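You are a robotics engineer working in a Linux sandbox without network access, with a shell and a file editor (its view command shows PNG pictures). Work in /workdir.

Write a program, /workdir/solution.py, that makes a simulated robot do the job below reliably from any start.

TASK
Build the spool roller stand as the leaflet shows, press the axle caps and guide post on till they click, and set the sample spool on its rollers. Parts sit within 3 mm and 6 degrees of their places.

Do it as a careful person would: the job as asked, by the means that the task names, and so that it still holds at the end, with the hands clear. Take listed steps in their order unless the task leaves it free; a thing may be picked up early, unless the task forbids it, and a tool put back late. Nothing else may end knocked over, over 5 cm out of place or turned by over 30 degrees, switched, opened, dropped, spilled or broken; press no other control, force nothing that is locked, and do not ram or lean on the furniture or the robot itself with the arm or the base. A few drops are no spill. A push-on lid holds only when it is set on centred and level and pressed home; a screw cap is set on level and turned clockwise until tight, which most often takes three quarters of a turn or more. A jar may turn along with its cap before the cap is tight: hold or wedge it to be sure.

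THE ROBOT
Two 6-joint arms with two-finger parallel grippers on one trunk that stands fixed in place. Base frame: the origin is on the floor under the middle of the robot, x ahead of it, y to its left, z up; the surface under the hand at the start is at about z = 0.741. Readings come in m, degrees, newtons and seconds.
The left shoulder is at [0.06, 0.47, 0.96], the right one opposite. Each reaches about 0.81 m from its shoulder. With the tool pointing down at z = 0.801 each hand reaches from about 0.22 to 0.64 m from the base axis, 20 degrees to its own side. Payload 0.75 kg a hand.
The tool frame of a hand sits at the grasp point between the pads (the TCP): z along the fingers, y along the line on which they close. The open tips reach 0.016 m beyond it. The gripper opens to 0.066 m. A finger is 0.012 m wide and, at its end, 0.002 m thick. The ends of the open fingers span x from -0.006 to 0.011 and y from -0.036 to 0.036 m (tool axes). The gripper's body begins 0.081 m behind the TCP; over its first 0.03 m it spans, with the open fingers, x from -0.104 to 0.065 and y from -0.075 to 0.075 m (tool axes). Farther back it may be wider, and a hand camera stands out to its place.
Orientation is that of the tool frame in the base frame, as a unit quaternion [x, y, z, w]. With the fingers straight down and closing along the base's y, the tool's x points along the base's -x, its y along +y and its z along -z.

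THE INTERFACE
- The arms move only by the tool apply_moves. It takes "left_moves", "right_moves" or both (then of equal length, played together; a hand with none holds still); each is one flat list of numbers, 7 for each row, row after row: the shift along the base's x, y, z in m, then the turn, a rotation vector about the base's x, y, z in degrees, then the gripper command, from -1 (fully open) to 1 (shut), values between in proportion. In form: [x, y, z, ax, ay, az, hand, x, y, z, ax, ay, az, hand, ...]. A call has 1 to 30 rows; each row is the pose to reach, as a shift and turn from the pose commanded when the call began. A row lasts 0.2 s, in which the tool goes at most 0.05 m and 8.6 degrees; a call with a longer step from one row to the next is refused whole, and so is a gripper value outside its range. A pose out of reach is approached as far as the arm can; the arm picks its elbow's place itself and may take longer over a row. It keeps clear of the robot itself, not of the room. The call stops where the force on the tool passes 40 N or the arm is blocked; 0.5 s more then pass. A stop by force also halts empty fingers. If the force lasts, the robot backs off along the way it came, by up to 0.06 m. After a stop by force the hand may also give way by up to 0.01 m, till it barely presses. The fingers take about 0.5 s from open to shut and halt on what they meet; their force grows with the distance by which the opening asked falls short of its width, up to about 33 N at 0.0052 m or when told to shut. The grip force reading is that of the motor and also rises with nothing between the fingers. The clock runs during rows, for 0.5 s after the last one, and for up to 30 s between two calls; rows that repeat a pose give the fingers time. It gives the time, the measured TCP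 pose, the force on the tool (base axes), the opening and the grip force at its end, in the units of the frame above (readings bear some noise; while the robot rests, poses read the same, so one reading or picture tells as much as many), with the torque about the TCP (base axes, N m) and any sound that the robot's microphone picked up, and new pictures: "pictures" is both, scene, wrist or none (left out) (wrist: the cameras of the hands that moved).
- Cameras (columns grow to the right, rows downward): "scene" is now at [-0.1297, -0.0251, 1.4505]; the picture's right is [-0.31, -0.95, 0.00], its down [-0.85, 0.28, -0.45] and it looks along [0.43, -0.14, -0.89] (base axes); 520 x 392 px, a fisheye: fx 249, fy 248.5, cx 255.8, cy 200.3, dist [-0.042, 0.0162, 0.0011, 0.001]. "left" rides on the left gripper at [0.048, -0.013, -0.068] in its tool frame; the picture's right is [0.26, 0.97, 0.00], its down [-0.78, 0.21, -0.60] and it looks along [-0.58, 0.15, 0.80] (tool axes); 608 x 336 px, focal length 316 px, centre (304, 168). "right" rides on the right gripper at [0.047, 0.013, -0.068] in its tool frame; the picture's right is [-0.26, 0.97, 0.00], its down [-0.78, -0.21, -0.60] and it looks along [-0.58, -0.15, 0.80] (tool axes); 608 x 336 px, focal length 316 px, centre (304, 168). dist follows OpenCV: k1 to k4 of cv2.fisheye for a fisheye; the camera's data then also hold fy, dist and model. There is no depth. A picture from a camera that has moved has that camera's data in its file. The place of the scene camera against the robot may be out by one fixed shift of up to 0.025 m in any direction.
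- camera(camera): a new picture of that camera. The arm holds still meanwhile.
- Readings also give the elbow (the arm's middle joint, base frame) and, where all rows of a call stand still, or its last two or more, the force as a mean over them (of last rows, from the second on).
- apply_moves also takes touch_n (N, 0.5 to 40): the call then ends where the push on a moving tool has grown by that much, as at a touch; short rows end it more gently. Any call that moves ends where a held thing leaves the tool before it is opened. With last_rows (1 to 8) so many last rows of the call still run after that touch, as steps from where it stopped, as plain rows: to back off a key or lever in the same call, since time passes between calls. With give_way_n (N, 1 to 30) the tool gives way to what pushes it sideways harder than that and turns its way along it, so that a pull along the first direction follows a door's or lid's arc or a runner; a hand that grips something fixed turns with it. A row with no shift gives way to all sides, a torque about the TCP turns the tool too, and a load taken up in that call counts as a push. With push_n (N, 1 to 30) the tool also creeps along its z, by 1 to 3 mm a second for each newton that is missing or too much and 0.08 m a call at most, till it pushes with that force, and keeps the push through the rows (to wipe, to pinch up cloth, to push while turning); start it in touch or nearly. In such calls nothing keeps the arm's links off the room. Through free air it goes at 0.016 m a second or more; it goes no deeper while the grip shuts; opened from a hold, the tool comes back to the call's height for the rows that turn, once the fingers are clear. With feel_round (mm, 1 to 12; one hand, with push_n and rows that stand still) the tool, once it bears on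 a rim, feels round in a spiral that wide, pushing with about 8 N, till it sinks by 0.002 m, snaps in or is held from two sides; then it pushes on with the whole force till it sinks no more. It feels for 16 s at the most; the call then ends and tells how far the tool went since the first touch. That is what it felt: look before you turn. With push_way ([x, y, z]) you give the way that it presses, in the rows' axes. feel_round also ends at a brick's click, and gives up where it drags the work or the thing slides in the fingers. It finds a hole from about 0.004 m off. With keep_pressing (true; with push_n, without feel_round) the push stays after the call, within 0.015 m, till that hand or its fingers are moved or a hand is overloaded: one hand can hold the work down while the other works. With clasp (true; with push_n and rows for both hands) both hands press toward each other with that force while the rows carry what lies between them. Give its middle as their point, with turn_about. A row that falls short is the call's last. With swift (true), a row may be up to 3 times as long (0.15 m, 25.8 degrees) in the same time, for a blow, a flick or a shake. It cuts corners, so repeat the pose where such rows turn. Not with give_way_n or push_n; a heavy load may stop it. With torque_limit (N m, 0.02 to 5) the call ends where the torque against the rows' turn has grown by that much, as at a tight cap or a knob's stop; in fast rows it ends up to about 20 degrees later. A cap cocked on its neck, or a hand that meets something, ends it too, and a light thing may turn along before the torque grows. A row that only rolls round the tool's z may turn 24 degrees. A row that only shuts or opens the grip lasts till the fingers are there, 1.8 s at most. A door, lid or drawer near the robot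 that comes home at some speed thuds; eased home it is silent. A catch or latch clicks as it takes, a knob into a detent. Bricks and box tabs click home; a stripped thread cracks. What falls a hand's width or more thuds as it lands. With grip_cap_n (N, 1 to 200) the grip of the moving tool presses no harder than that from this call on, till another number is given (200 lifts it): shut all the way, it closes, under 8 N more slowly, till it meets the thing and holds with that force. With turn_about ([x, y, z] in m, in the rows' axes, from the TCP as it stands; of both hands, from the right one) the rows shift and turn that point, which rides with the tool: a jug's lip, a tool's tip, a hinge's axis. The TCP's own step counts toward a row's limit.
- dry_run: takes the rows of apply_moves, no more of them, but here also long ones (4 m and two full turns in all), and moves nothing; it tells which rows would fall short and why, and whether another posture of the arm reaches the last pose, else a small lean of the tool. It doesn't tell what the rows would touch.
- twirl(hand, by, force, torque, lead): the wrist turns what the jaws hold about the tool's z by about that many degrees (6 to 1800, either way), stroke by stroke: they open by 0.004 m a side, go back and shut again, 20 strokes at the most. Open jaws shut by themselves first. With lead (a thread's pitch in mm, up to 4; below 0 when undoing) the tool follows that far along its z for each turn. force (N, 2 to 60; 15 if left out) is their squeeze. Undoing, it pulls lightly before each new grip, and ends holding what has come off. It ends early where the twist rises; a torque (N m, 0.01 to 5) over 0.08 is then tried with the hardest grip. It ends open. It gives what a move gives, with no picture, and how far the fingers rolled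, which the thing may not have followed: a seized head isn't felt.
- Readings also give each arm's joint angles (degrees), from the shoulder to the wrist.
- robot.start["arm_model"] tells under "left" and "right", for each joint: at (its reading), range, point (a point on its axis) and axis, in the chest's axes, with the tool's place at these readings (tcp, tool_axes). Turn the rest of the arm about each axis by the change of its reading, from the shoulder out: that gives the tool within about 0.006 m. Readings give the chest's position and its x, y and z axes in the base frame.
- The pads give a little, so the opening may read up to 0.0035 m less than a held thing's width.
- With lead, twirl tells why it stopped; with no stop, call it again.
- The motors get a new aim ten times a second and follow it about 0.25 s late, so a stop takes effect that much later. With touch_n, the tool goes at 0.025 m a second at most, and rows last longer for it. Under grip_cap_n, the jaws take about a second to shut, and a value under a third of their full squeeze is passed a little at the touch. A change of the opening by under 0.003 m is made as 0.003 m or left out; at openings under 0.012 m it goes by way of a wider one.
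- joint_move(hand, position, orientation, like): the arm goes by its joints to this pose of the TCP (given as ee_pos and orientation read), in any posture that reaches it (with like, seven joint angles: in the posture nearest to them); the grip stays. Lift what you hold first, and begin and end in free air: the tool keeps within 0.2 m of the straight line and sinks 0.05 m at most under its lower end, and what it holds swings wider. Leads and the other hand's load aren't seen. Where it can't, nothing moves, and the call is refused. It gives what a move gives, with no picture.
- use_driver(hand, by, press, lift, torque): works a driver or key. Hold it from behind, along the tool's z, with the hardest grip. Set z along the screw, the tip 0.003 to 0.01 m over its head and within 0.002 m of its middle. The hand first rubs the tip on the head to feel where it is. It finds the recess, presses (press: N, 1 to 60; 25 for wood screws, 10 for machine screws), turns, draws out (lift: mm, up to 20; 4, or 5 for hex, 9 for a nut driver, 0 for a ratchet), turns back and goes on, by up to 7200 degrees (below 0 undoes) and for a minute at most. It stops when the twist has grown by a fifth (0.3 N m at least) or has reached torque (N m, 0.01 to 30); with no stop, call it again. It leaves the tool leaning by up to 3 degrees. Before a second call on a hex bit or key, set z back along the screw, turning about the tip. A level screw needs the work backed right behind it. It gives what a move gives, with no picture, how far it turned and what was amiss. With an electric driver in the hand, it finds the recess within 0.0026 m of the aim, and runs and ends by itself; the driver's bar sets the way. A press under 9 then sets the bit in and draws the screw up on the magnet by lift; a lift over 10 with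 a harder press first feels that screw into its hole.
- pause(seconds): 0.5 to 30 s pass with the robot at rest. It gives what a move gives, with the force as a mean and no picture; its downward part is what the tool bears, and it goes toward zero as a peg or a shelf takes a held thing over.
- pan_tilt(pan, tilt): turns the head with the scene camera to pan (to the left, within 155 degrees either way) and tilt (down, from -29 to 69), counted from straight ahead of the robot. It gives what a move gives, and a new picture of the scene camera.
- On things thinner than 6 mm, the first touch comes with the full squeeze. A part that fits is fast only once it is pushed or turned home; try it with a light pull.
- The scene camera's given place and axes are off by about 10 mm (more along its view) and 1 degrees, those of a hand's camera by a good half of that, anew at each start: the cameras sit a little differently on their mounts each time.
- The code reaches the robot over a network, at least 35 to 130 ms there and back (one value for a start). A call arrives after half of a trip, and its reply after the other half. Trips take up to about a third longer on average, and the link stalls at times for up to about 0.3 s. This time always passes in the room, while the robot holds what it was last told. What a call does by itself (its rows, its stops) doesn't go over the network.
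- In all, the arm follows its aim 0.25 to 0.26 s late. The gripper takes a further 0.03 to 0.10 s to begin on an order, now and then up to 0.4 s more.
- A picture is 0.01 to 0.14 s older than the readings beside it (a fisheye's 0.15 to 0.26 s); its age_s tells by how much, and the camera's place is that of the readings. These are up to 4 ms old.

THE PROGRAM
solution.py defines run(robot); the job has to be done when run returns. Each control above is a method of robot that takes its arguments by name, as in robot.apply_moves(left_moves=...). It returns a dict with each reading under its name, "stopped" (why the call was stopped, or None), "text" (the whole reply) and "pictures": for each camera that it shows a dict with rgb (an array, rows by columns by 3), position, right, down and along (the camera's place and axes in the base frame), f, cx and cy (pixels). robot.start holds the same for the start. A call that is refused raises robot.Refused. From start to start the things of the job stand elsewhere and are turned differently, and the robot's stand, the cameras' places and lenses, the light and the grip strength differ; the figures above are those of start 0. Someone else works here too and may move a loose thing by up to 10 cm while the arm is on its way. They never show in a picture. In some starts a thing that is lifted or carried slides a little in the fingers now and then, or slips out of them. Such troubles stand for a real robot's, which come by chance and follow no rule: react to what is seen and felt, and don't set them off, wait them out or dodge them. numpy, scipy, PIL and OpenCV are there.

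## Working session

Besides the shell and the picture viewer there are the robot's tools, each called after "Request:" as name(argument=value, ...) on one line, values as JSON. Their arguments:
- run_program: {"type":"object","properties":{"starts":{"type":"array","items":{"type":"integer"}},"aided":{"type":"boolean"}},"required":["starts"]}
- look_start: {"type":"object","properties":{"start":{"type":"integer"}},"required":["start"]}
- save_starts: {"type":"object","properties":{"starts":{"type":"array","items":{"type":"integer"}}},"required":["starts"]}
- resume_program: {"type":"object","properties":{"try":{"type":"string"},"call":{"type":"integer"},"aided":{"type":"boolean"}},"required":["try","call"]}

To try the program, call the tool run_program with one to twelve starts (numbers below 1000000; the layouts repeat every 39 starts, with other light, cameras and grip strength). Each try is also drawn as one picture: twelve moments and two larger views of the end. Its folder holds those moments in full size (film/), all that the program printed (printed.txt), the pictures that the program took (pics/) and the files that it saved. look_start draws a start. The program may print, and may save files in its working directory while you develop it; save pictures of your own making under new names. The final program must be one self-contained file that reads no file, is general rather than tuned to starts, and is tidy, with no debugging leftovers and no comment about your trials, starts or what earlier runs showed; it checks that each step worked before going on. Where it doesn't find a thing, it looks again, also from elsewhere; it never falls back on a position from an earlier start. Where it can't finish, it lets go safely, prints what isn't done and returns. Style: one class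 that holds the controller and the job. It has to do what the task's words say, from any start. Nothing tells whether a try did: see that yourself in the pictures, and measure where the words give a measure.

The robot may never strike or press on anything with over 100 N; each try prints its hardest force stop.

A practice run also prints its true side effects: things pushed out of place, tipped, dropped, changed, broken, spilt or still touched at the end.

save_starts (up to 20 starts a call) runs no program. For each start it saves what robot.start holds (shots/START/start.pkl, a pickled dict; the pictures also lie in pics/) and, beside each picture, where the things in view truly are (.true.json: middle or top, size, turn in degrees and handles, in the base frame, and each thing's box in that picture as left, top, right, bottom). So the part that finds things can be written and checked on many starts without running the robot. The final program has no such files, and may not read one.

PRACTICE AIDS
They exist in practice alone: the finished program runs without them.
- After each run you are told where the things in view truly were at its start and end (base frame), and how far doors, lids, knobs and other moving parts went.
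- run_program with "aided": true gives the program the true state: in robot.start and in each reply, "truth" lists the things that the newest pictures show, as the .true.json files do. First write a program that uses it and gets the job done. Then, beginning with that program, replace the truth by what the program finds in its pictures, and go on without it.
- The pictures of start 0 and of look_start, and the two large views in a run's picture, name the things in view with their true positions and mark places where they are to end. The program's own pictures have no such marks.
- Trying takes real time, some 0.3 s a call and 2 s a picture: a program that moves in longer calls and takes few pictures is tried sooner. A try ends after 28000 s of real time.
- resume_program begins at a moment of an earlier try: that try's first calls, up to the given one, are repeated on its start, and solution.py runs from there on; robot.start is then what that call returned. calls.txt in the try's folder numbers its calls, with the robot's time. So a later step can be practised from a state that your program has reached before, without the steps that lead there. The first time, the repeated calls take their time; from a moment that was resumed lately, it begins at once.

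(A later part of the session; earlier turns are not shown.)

View /workdir/v/a.png

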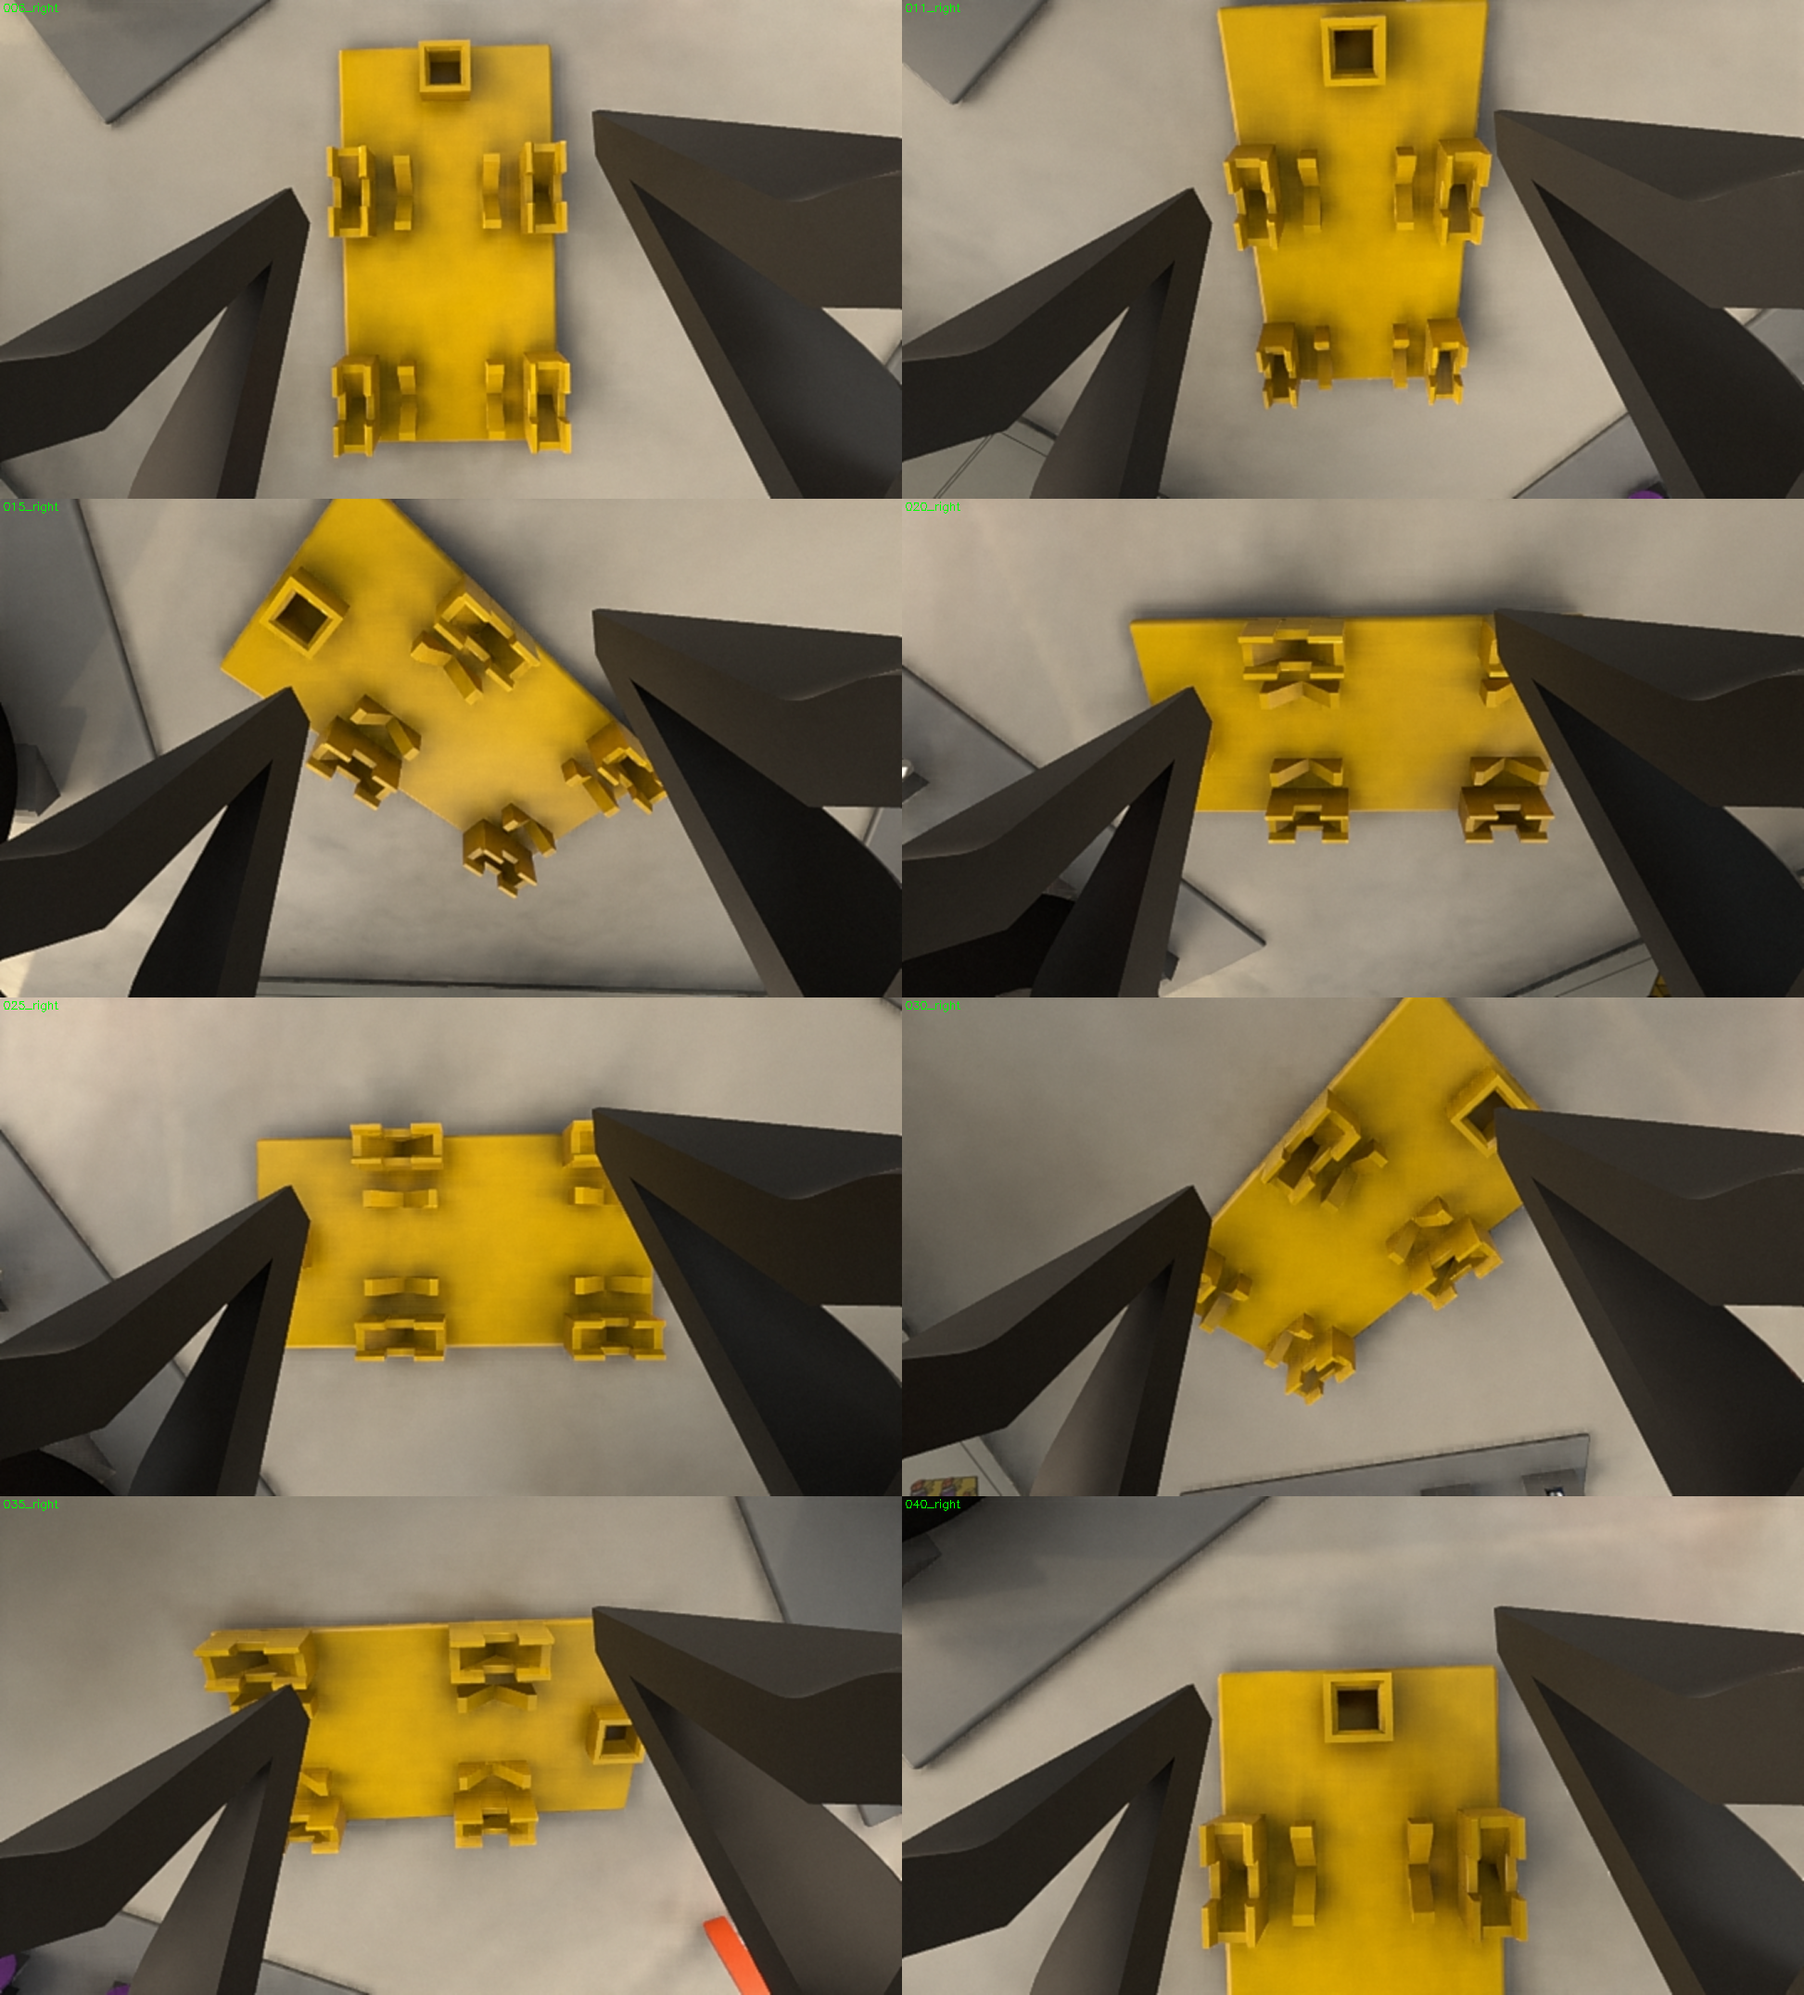

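View /workdir/v/b.png

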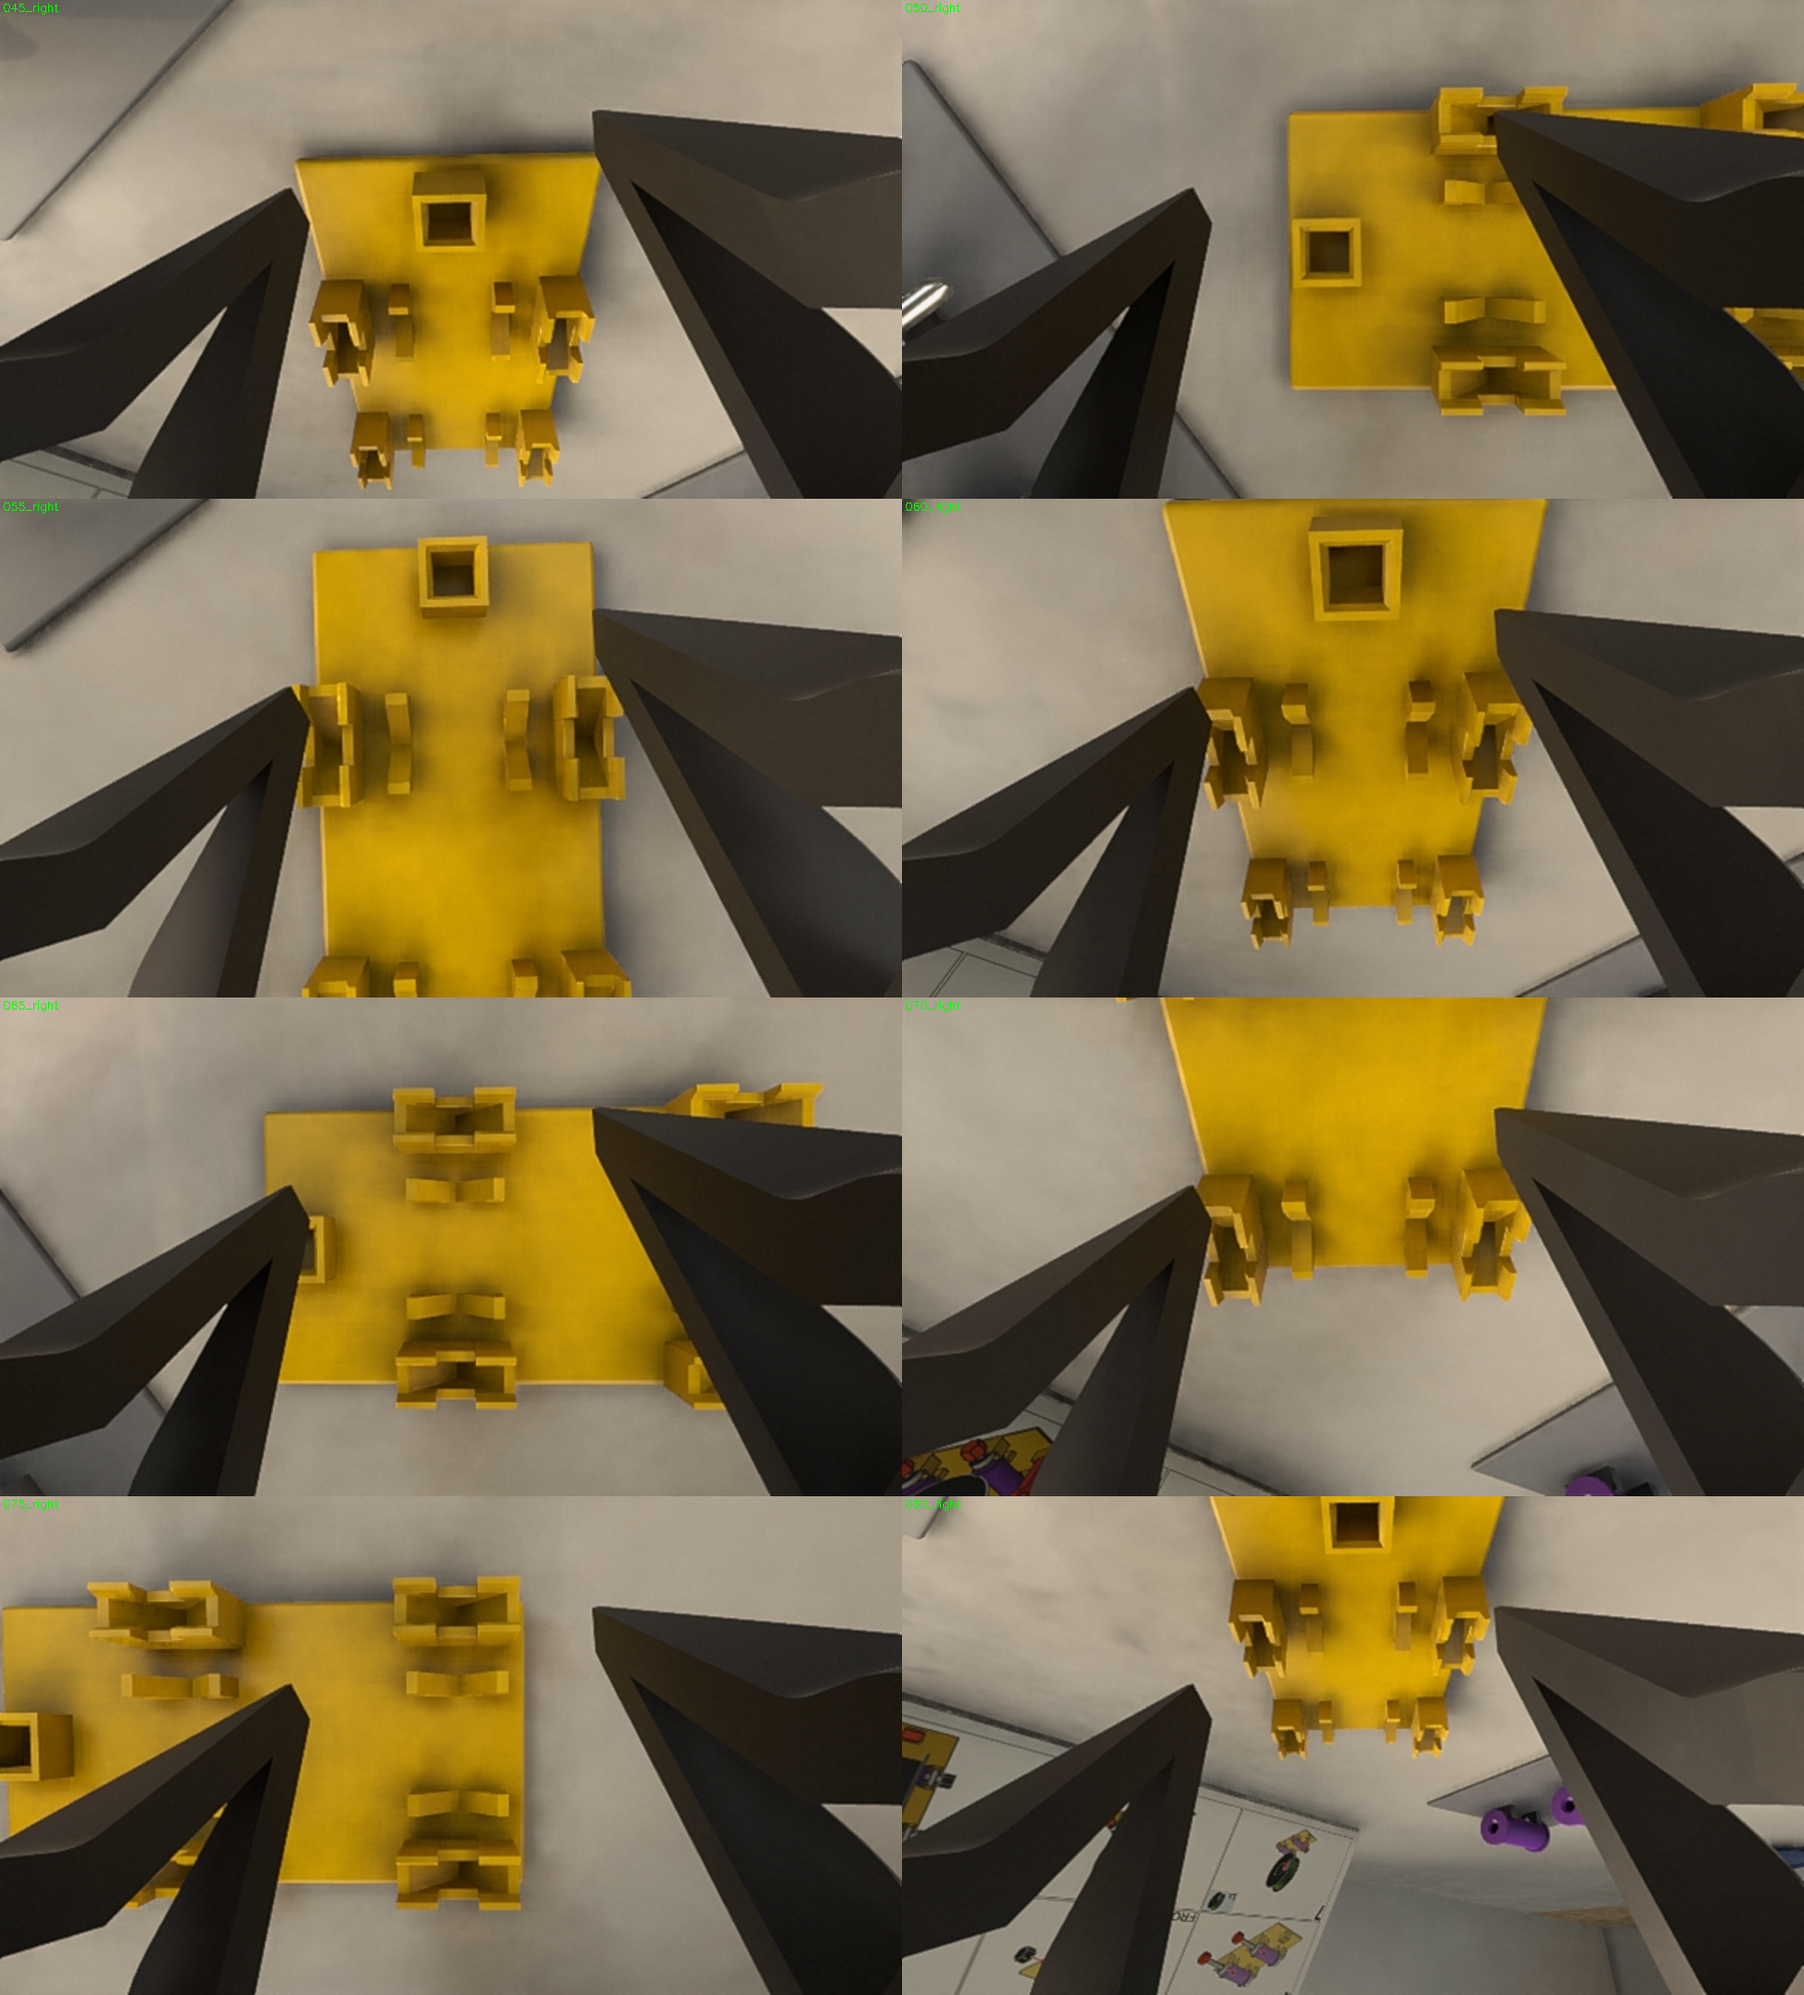

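```bash
cd /workdir && cat > tools/e1.py <<'E'
def run(robot):
    e=Ex(robot)
    h='right'
    e.go('left',[0.33,0.35,1.05],DOWN)
    def view(t,az,el,dist,name,zs=0.92):
        t=np.array(t)
        d=rz(az).apply([np.cos(np.radians(el)),0,-np.sin(np.radians(el))])
        p,R=e.campose(h,t-d*dist,t,rz(az).apply([1,0,0.5]))
        if e.reach(h,p,R)>0.59: print('far',name,az,el); return
        p0,R0=e.cmd[h]
        e.go(h,[p0[0],p0[1],max(p0[2],zs)],R0)
        e.go(h,[p[0],p[1],max(p[2],zs)],R)
        e.go(h,p,R,hold=1); r=e.snap(h,name); print(name,az,el,p,e.pos(h)-p,e.last['right_joint angles'])
    for az,el in ((-29,50),(20,50),(61,40),(61,65)): view([0.504,-0.181,0.75],az,el,0.12,'bearing',0.85)
    for az,el in ((20,40),(61,35)): view([0.64,-0.214,0.752],az,el,0.13,'roller',0.85)
    for az,el in ((24,50),(-30,40),(-66,35),(80,40),(114,40)): view([0.391,-0.17,0.745],az,el,0.12,'cap',0.86)
    for az,el in ((31,40),(-20,35),(-59,30),(90,35)): view([0.314,-0.294,0.775],az,el,0.135,'post',0.87)
    for az,el in ((-50,85),(-50,60),(-110,50),(20,70)): view([0.222,-0.432,0.748],az,el,0.135,'axle',0.87)
    for az,el in ((-48,70),(-110,50),(10,55)): view([0.332,-0.55,0.81],az,el,0.23,'spool',0.95)
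    e.save()
E
cat tools/exlib.py tools/e1.py > solution.py
cat > tools/crop.py <<'E'
import sys,cv2,numpy as np
# crop.py out cols scale x0 y0 x1 y1 files
out,cols,sc=sys.argv[1],int(sys.argv[2]),float(sys.argv[3]); x0,y0,x1,y1=map(int,sys.argv[4:8])
ims=[]
for f in sys.argv[8:]:
    im=cv2.imread(f)[y0:y1,x0:x1]
    if sc<0: im=im[::-1,::-1].copy()
    im=cv2.resize(im,None,fx=abs(sc),fy=abs(sc),interpolation=cv2.INTER_CUBIC)
    cv2.putText(im,f.split('/')[-1][:-4],(3,12),0,0.4,(0,255,0),1)
    ims.append(im)
while len(ims)%cols: ims.append(ims[0]*0)
cv2.imwrite(out,np.vstack([np.hstack(ims[i:i+cols]) for i in range(0,len(ims),cols)]))
E
```

```text
(no output)
```

Request:
run_program(starts=[176], aided=true)

```text
start 176: the program ran to its end; ended at 115 s after 89 calls; force stops 0; side effects: none; picture: runs/009_start176/film.png
truly, at the start (base frame, m): roller stand base middle [0.472, -0.408, 0.743], turned -84.0 degrees; blue bearing middle [0.539, -0.118, 0.75], turned 151.0 degrees; blue bearing middle [0.596, -0.149, 0.75], turned 151.0 degrees; blue bearing middle [0.561, -0.212, 0.75], turned 151.0 degrees; flanged roller middle [0.64, -0.214, 0.752], turned 151.0 degrees; flanged roller middle [0.702, -0.247, 0.752], turned 151.0 degrees; steel axle middle [0.222, -0.432, 0.748], turned -50.0 degrees; steel axle middle [0.257, -0.471, 0.748], turned -50.0 degrees; small sample spool middle [0.332, -0.55, 0.804], turned -48.0 degrees; black axle cap middle [0.484, -0.059, 0.739], turned 63.0 degrees; black axle cap middle [0.391, -0.17, 0.739], turned 24.0 degrees; filament guide post middle [0.314, -0.294, 0.764], turned -149.0 degrees; axle rack middle [0.296, -0.51, 0.74], turned -138.0 degrees; bearing rack middle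 [0.614, -0.2, 0.741], turned -119.0 degrees; planet gear middle [0.219, -0.657, 0.743], turned -127.0 degrees
truly, at the end (base frame, m): roller stand base middle [0.472, -0.408, 0.743], turned -84.0 degrees; blue bearing middle [0.539, -0.118, 0.75], turned 151.0 degrees; blue bearing middle [0.596, -0.149, 0.75], turned 151.0 degrees; flanged roller middle [0.64, -0.214, 0.752], turned 151.0 degrees; flanged roller middle [0.702, -0.247, 0.752], turned 151.0 degrees; steel axle middle [0.247, -0.459, 0.748], turned -50.0 degrees; steel axle middle [0.282, -0.499, 0.748], turned -50.0 degrees; small sample spool middle [0.358, -0.578, 0.804], turned -54.0 degrees; black axle cap middle [0.484, -0.059, 0.739], turned 63.0 degrees; black axle cap middle [0.391, -0.17, 0.739], turned 24.0 degrees; filament guide post middle [0.314, -0.294, 0.764], turned -149.0 degrees; axle rack middle [0.319, -0.539, 0.74], turned -140.0 degrees; planet gear middle [0.219, -0.657, 0.743], turned -127.0 degrees; planet gear middle [0.266, -0.723, 0.743], turned -120.0 degrees; planet gear middle [0.185, -0.728, 0.743], turned -134.0 degrees; ring gear middle [0.073, -0.662, 0.742], turned -134.0 degrees
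 61 65 [ 0.4964 -0.196   0.7823] [-0.0011 -0.0035 -0.0019] [33.6, 52.4, 0.0, 61.1, -4.7, 77.2, -40.9]
roller 20 40 [ 0.6059 -0.2271  0.7806] [-0.0019  0.0015 -0.0017] [24.4, 53.2, 0.0, 60.0, -0.6, 53.9, -10.8]
roller 61 35 [ 0.6217 -0.2483  0.7773] [-0.0027  0.0022 -0.0038] [17.5, 55.7, 0.0, 57.2, 16.0, 55.5, -66.6]
cap 24 50 [ 0.3688 -0.1805  0.7718] [ 0.0007 -0.0019  0.0003] [43.2, 30.5, 0.0, 105.7, -1.1, 40.5, 4.8]
cap -30 40 [ 0.3657 -0.1561  0.7672] [ 0.0006 -0.0015  0.001 ] [51.6, 33.9, 0.0, 101.4, -19.4, 44.2, 80.2]
cap -66 35 [ 0.378  -0.1422  0.7646] [ 0.0015 -0.0014 -0.0005] [52.8, 43.3, 0.0, 84.7, -18.6, 63.0, 113.8]
cap 80 40 [ 0.3866 -0.1985  0.7672] [-0.0021  0.0023  0.0019] [35.5, 29.2, 0.0, 110.6, 18.7, 32.4, -74.8]
cap 114 40 [ 0.4033 -0.1961  0.7672] [-0.0017  0.0022  0.0008] [32.8, 34.7, 0.0, 99.9, 19.1, 46.1, -110.0]
post 31 40 [ 0.2797 -0.3153  0.8068] [ 0.0029 -0.0005  0.0037] [35.0, 0.9, 0.0, 147.1, -1.1, 18.2, -9.9]
post -20 35 [ 0.2734 -0.2799  0.8032] [ 0.0003 -0.001   0.0065] [53.9, 7.1, 0.0, 139.8, -34.9, 32.4, 88.3]
post -59 30 [ 0.2902 -0.2555  0.7993] [ 0.0025 -0.0002  0.0033] [56.1, 19.8, 0.0, 122.3, -27.8, 51.9, 119.9]
post 90 35 [ 0.3146 -0.337   0.8032] [-0.0003  0.0011  0.0029] [15.2, 8.7, 0.0, 138.5, 34.5, 33.6, -119.4]
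axle -50 85 [ 0.2177 -0.4278  0.799 ] [0.0014 0.0007 0.0067] [-9.0, 7.9, 0.0, 147.0, 25.4, 52.1, 4.9]
STOP None ["right hand out of reach, approached as far as the arm can: row 1 (row 1: the arm would meet the robot's body; short by 0.017 m and 0.0 degrees)"]
axle -50 60 [ 0.2042 -0.4117  0.7917] [ 0.0001 -0.0014  0.0737] [14.5, -23.8, 0.0, 154.2, 7.0, 52.1, 45.4]
STOP None ["right hand out of reach, approached as far as the arm can: row 3 (row 3: the arm would meet the robot's body; short by 0.013 m and 0.0 degrees)"]
axle -110 50 [ 0.2331 -0.3997  0.7863] [0.0024 0.0025 0.0134] [24.9, -1.4, 0.0, 152.3, -4.3, 31.6, 123.1]
STOP None ["right hand out of reach, approached as far as the arm can: row 1 (row 1: the arm would meet the robot's body; short by 0.003 m and 0.0 degrees)"]
axle 20 70 [ 0.2043 -0.4391  0.7957] [-0.0014  0.0015  0.0538] [14.9, -10.2, 0.0, 148.8, -1.9, 58.1, -18.5]
spool -48 70 [ 0.2971 -0.5121  0.947 ] [-0.0032 -0.0009 -0.004 ] [-17.4, -7.5, 0.0, 123.6, 8.5, 79.7, 12.1]
spool -110 50 [ 0.364  -0.4603  0.9211] [-0.0006 -0.0036 -0.0017] [3.1, -2.6, 0.0, 121.2, -3.3, 63.1, 99.3]
spool 10 55 [ 0.2482 -0.5654  0.929 ] [-0.0009 -0.0003 -0.0024] [-26.0, -21.0, 0.0, 137.8, -1.2, 64.9, -51.0]
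```

```bash
cd /workdir && L=($(ls runs/009_start176/pics/*_right.png | tail -n +2)); python3 tools/crop.py v/a.png 4 -2 180 40 420 280 ${L[@]:0:12};  python3 tools/crop.py v/b.png 4 -1.4 130 0 470 336 ${L[@]:12:10}
```

```text
(no output)
```

View /workdir/v/a.png

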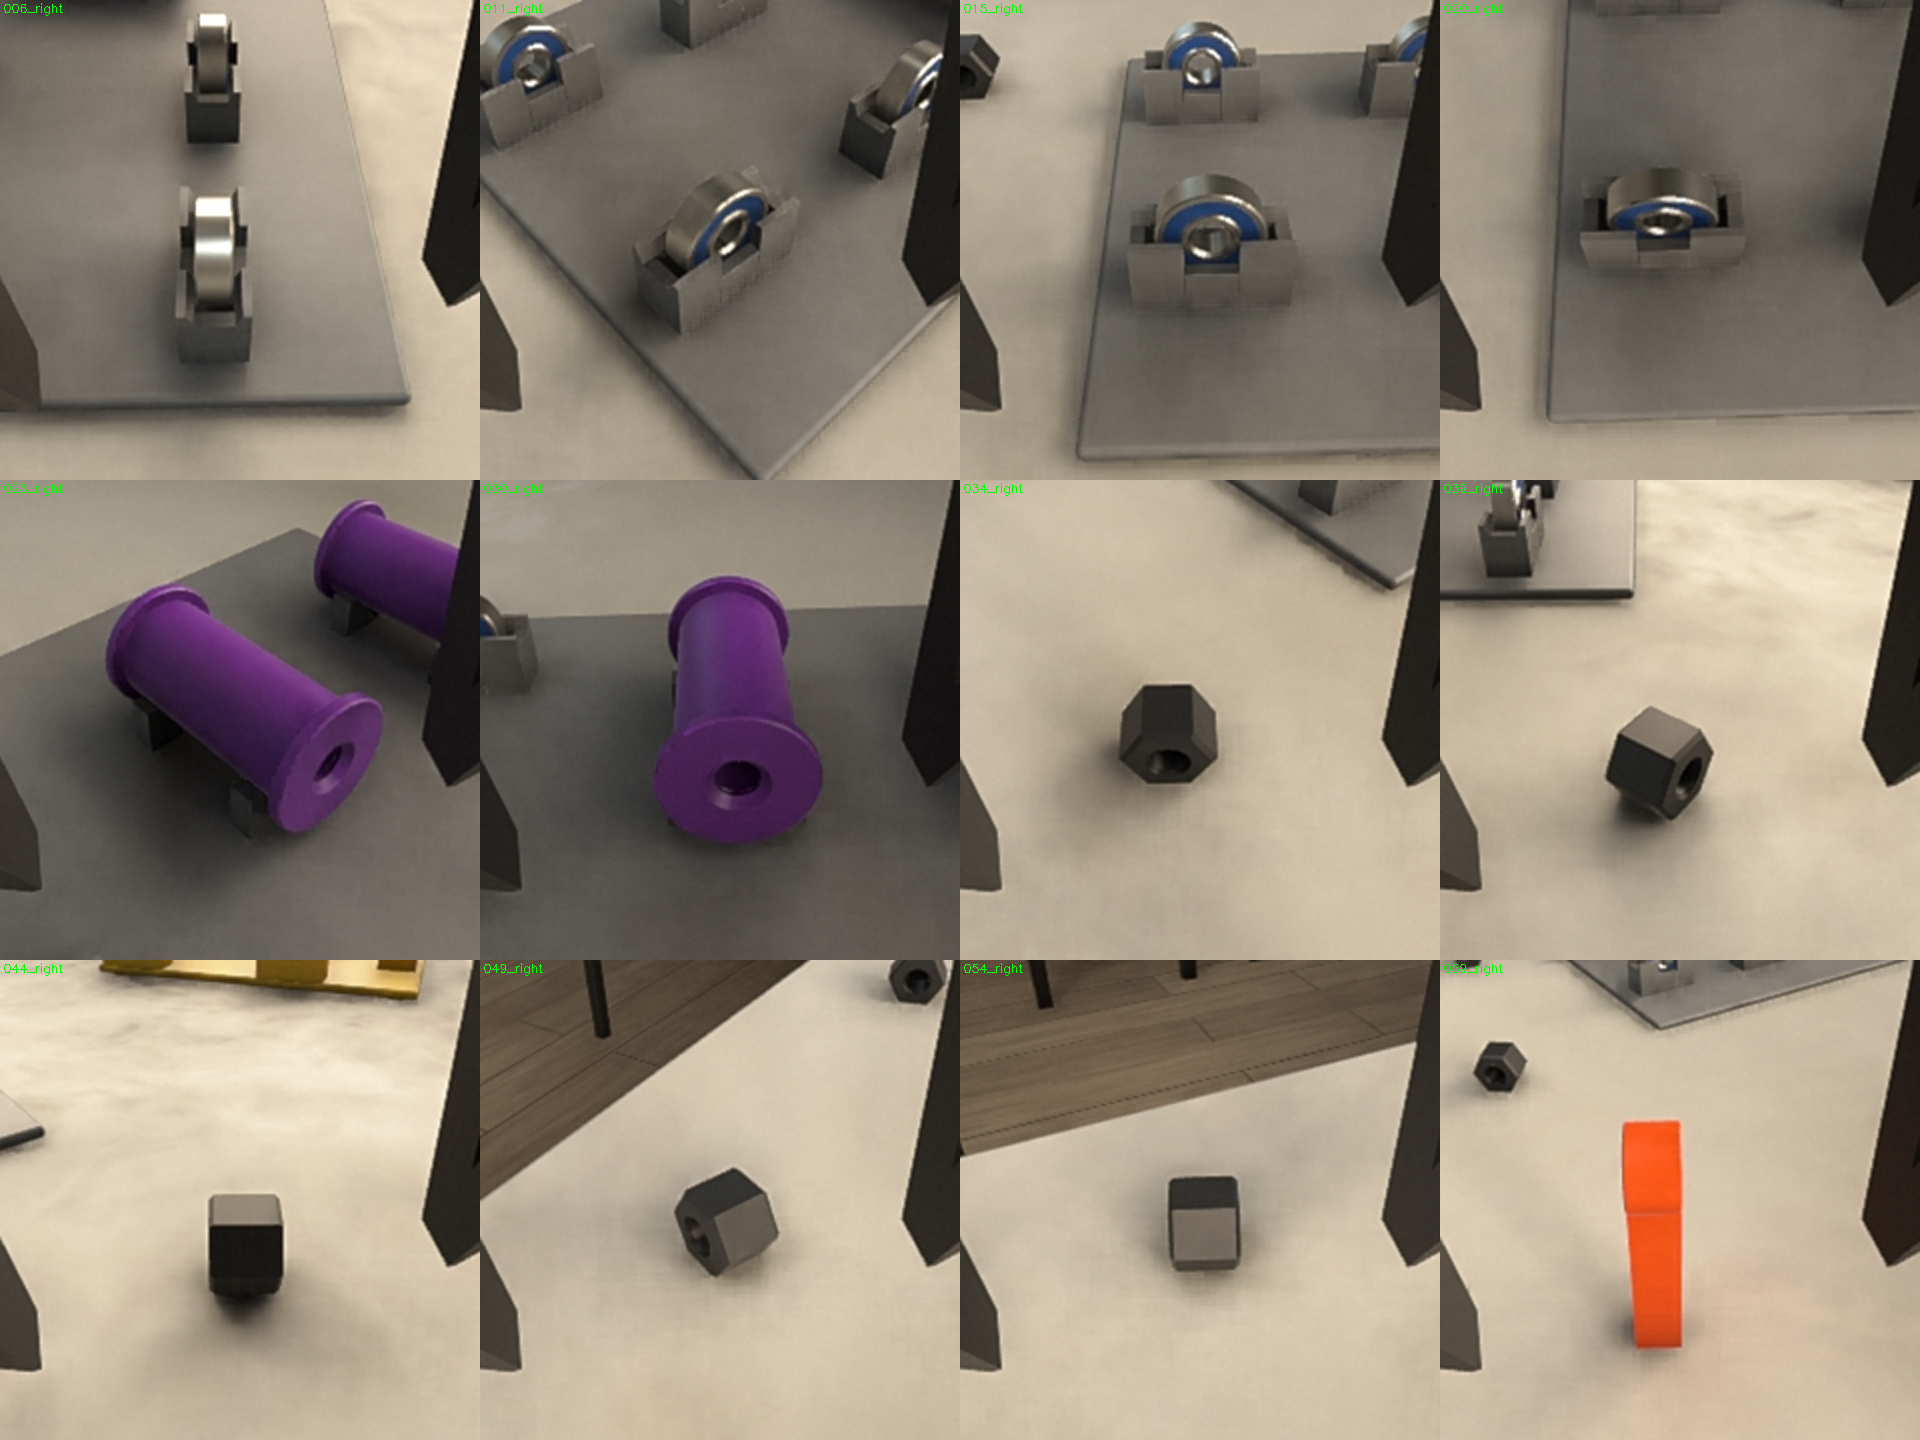

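View /workdir/v/b.png

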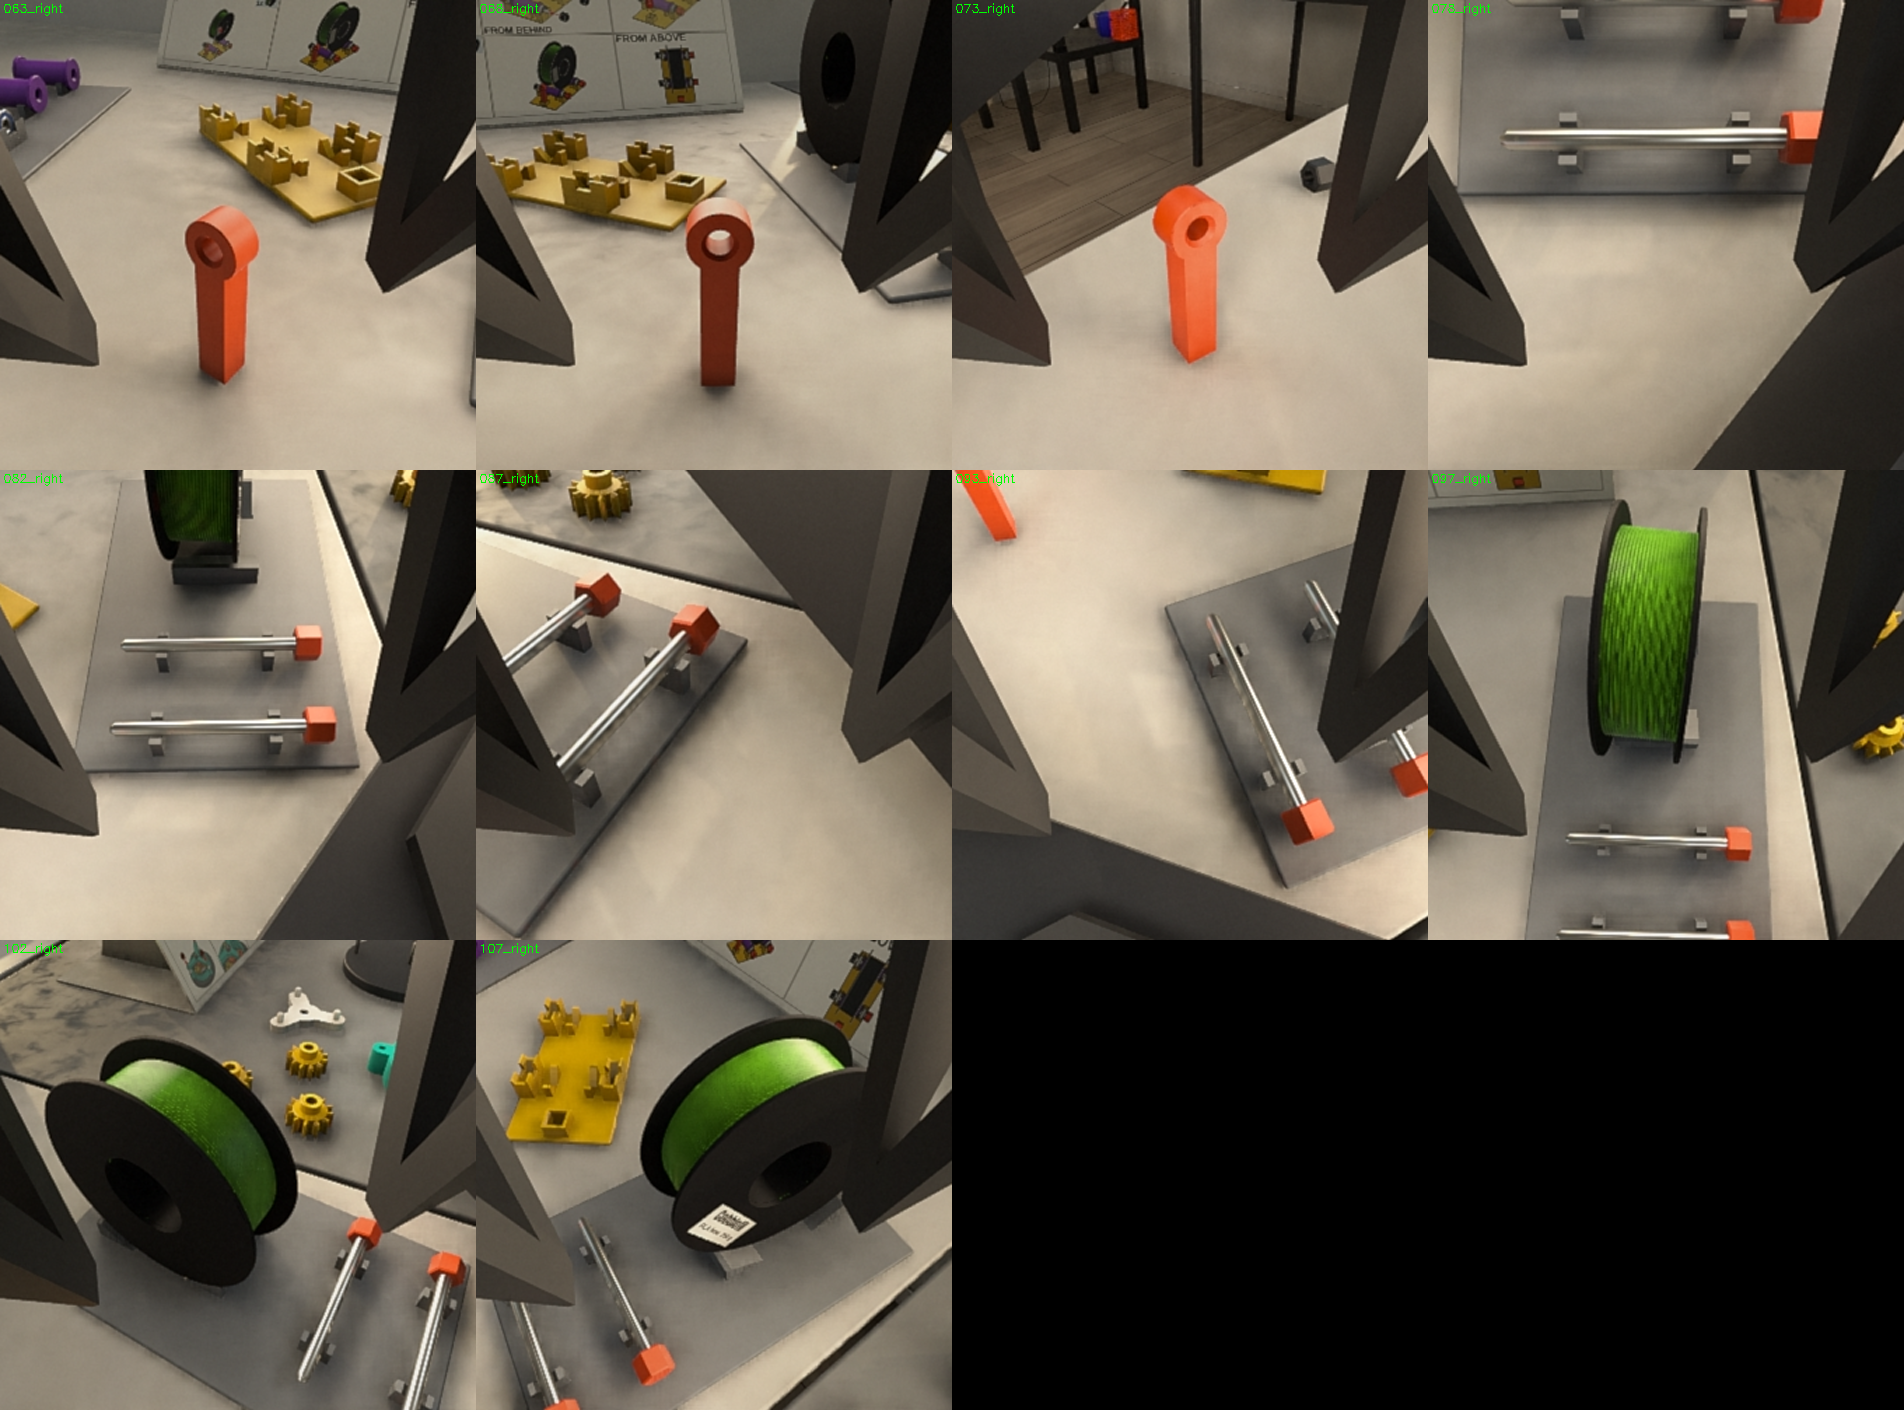

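View /workdir/runs/009_start176/film.png

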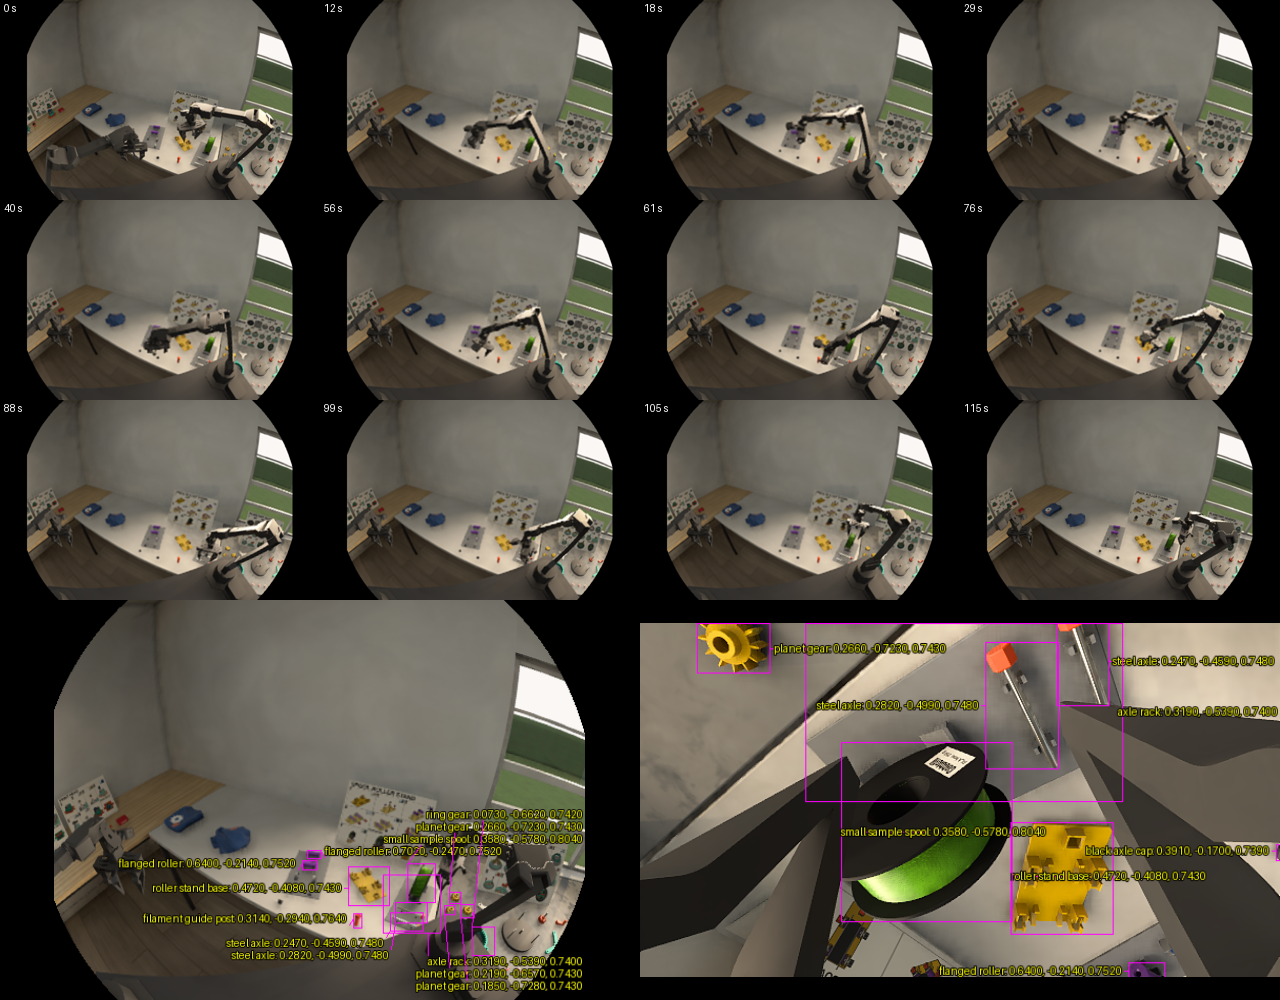

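```bash
cd /workdir && python3 - <<'E'
import cv2,numpy as np
P='runs/008_start176/pics/%03d_right.png'
def c(f,x,y,s=50):
    im=cv2.imread(f); im=cv2.copyMakeBorder(im,60,60,60,60,0)[y+60-s:y+60+s,x+60-s:x+60+s][::-1,::-1]
    return cv2.resize(im,(480,480),interpolation=cv2.INTER_CUBIC)
ims=[c(P%60,398,165),c(P%65,307,100),c(P%65,307,240),c(P%20,275,205,40),c(P%15,245,170,45),c(P%75,110,100,55),c('runs/004_start4/pics/006_right.png',460,30,45),c('runs/009_start176/pics/063_right.png',275,225,35)]
cv2.imwrite('v/a.png',np.vstack([np.hstack(ims[:4]),np.hstack(ims[4:])]))
E
```

```text
(no output)
```

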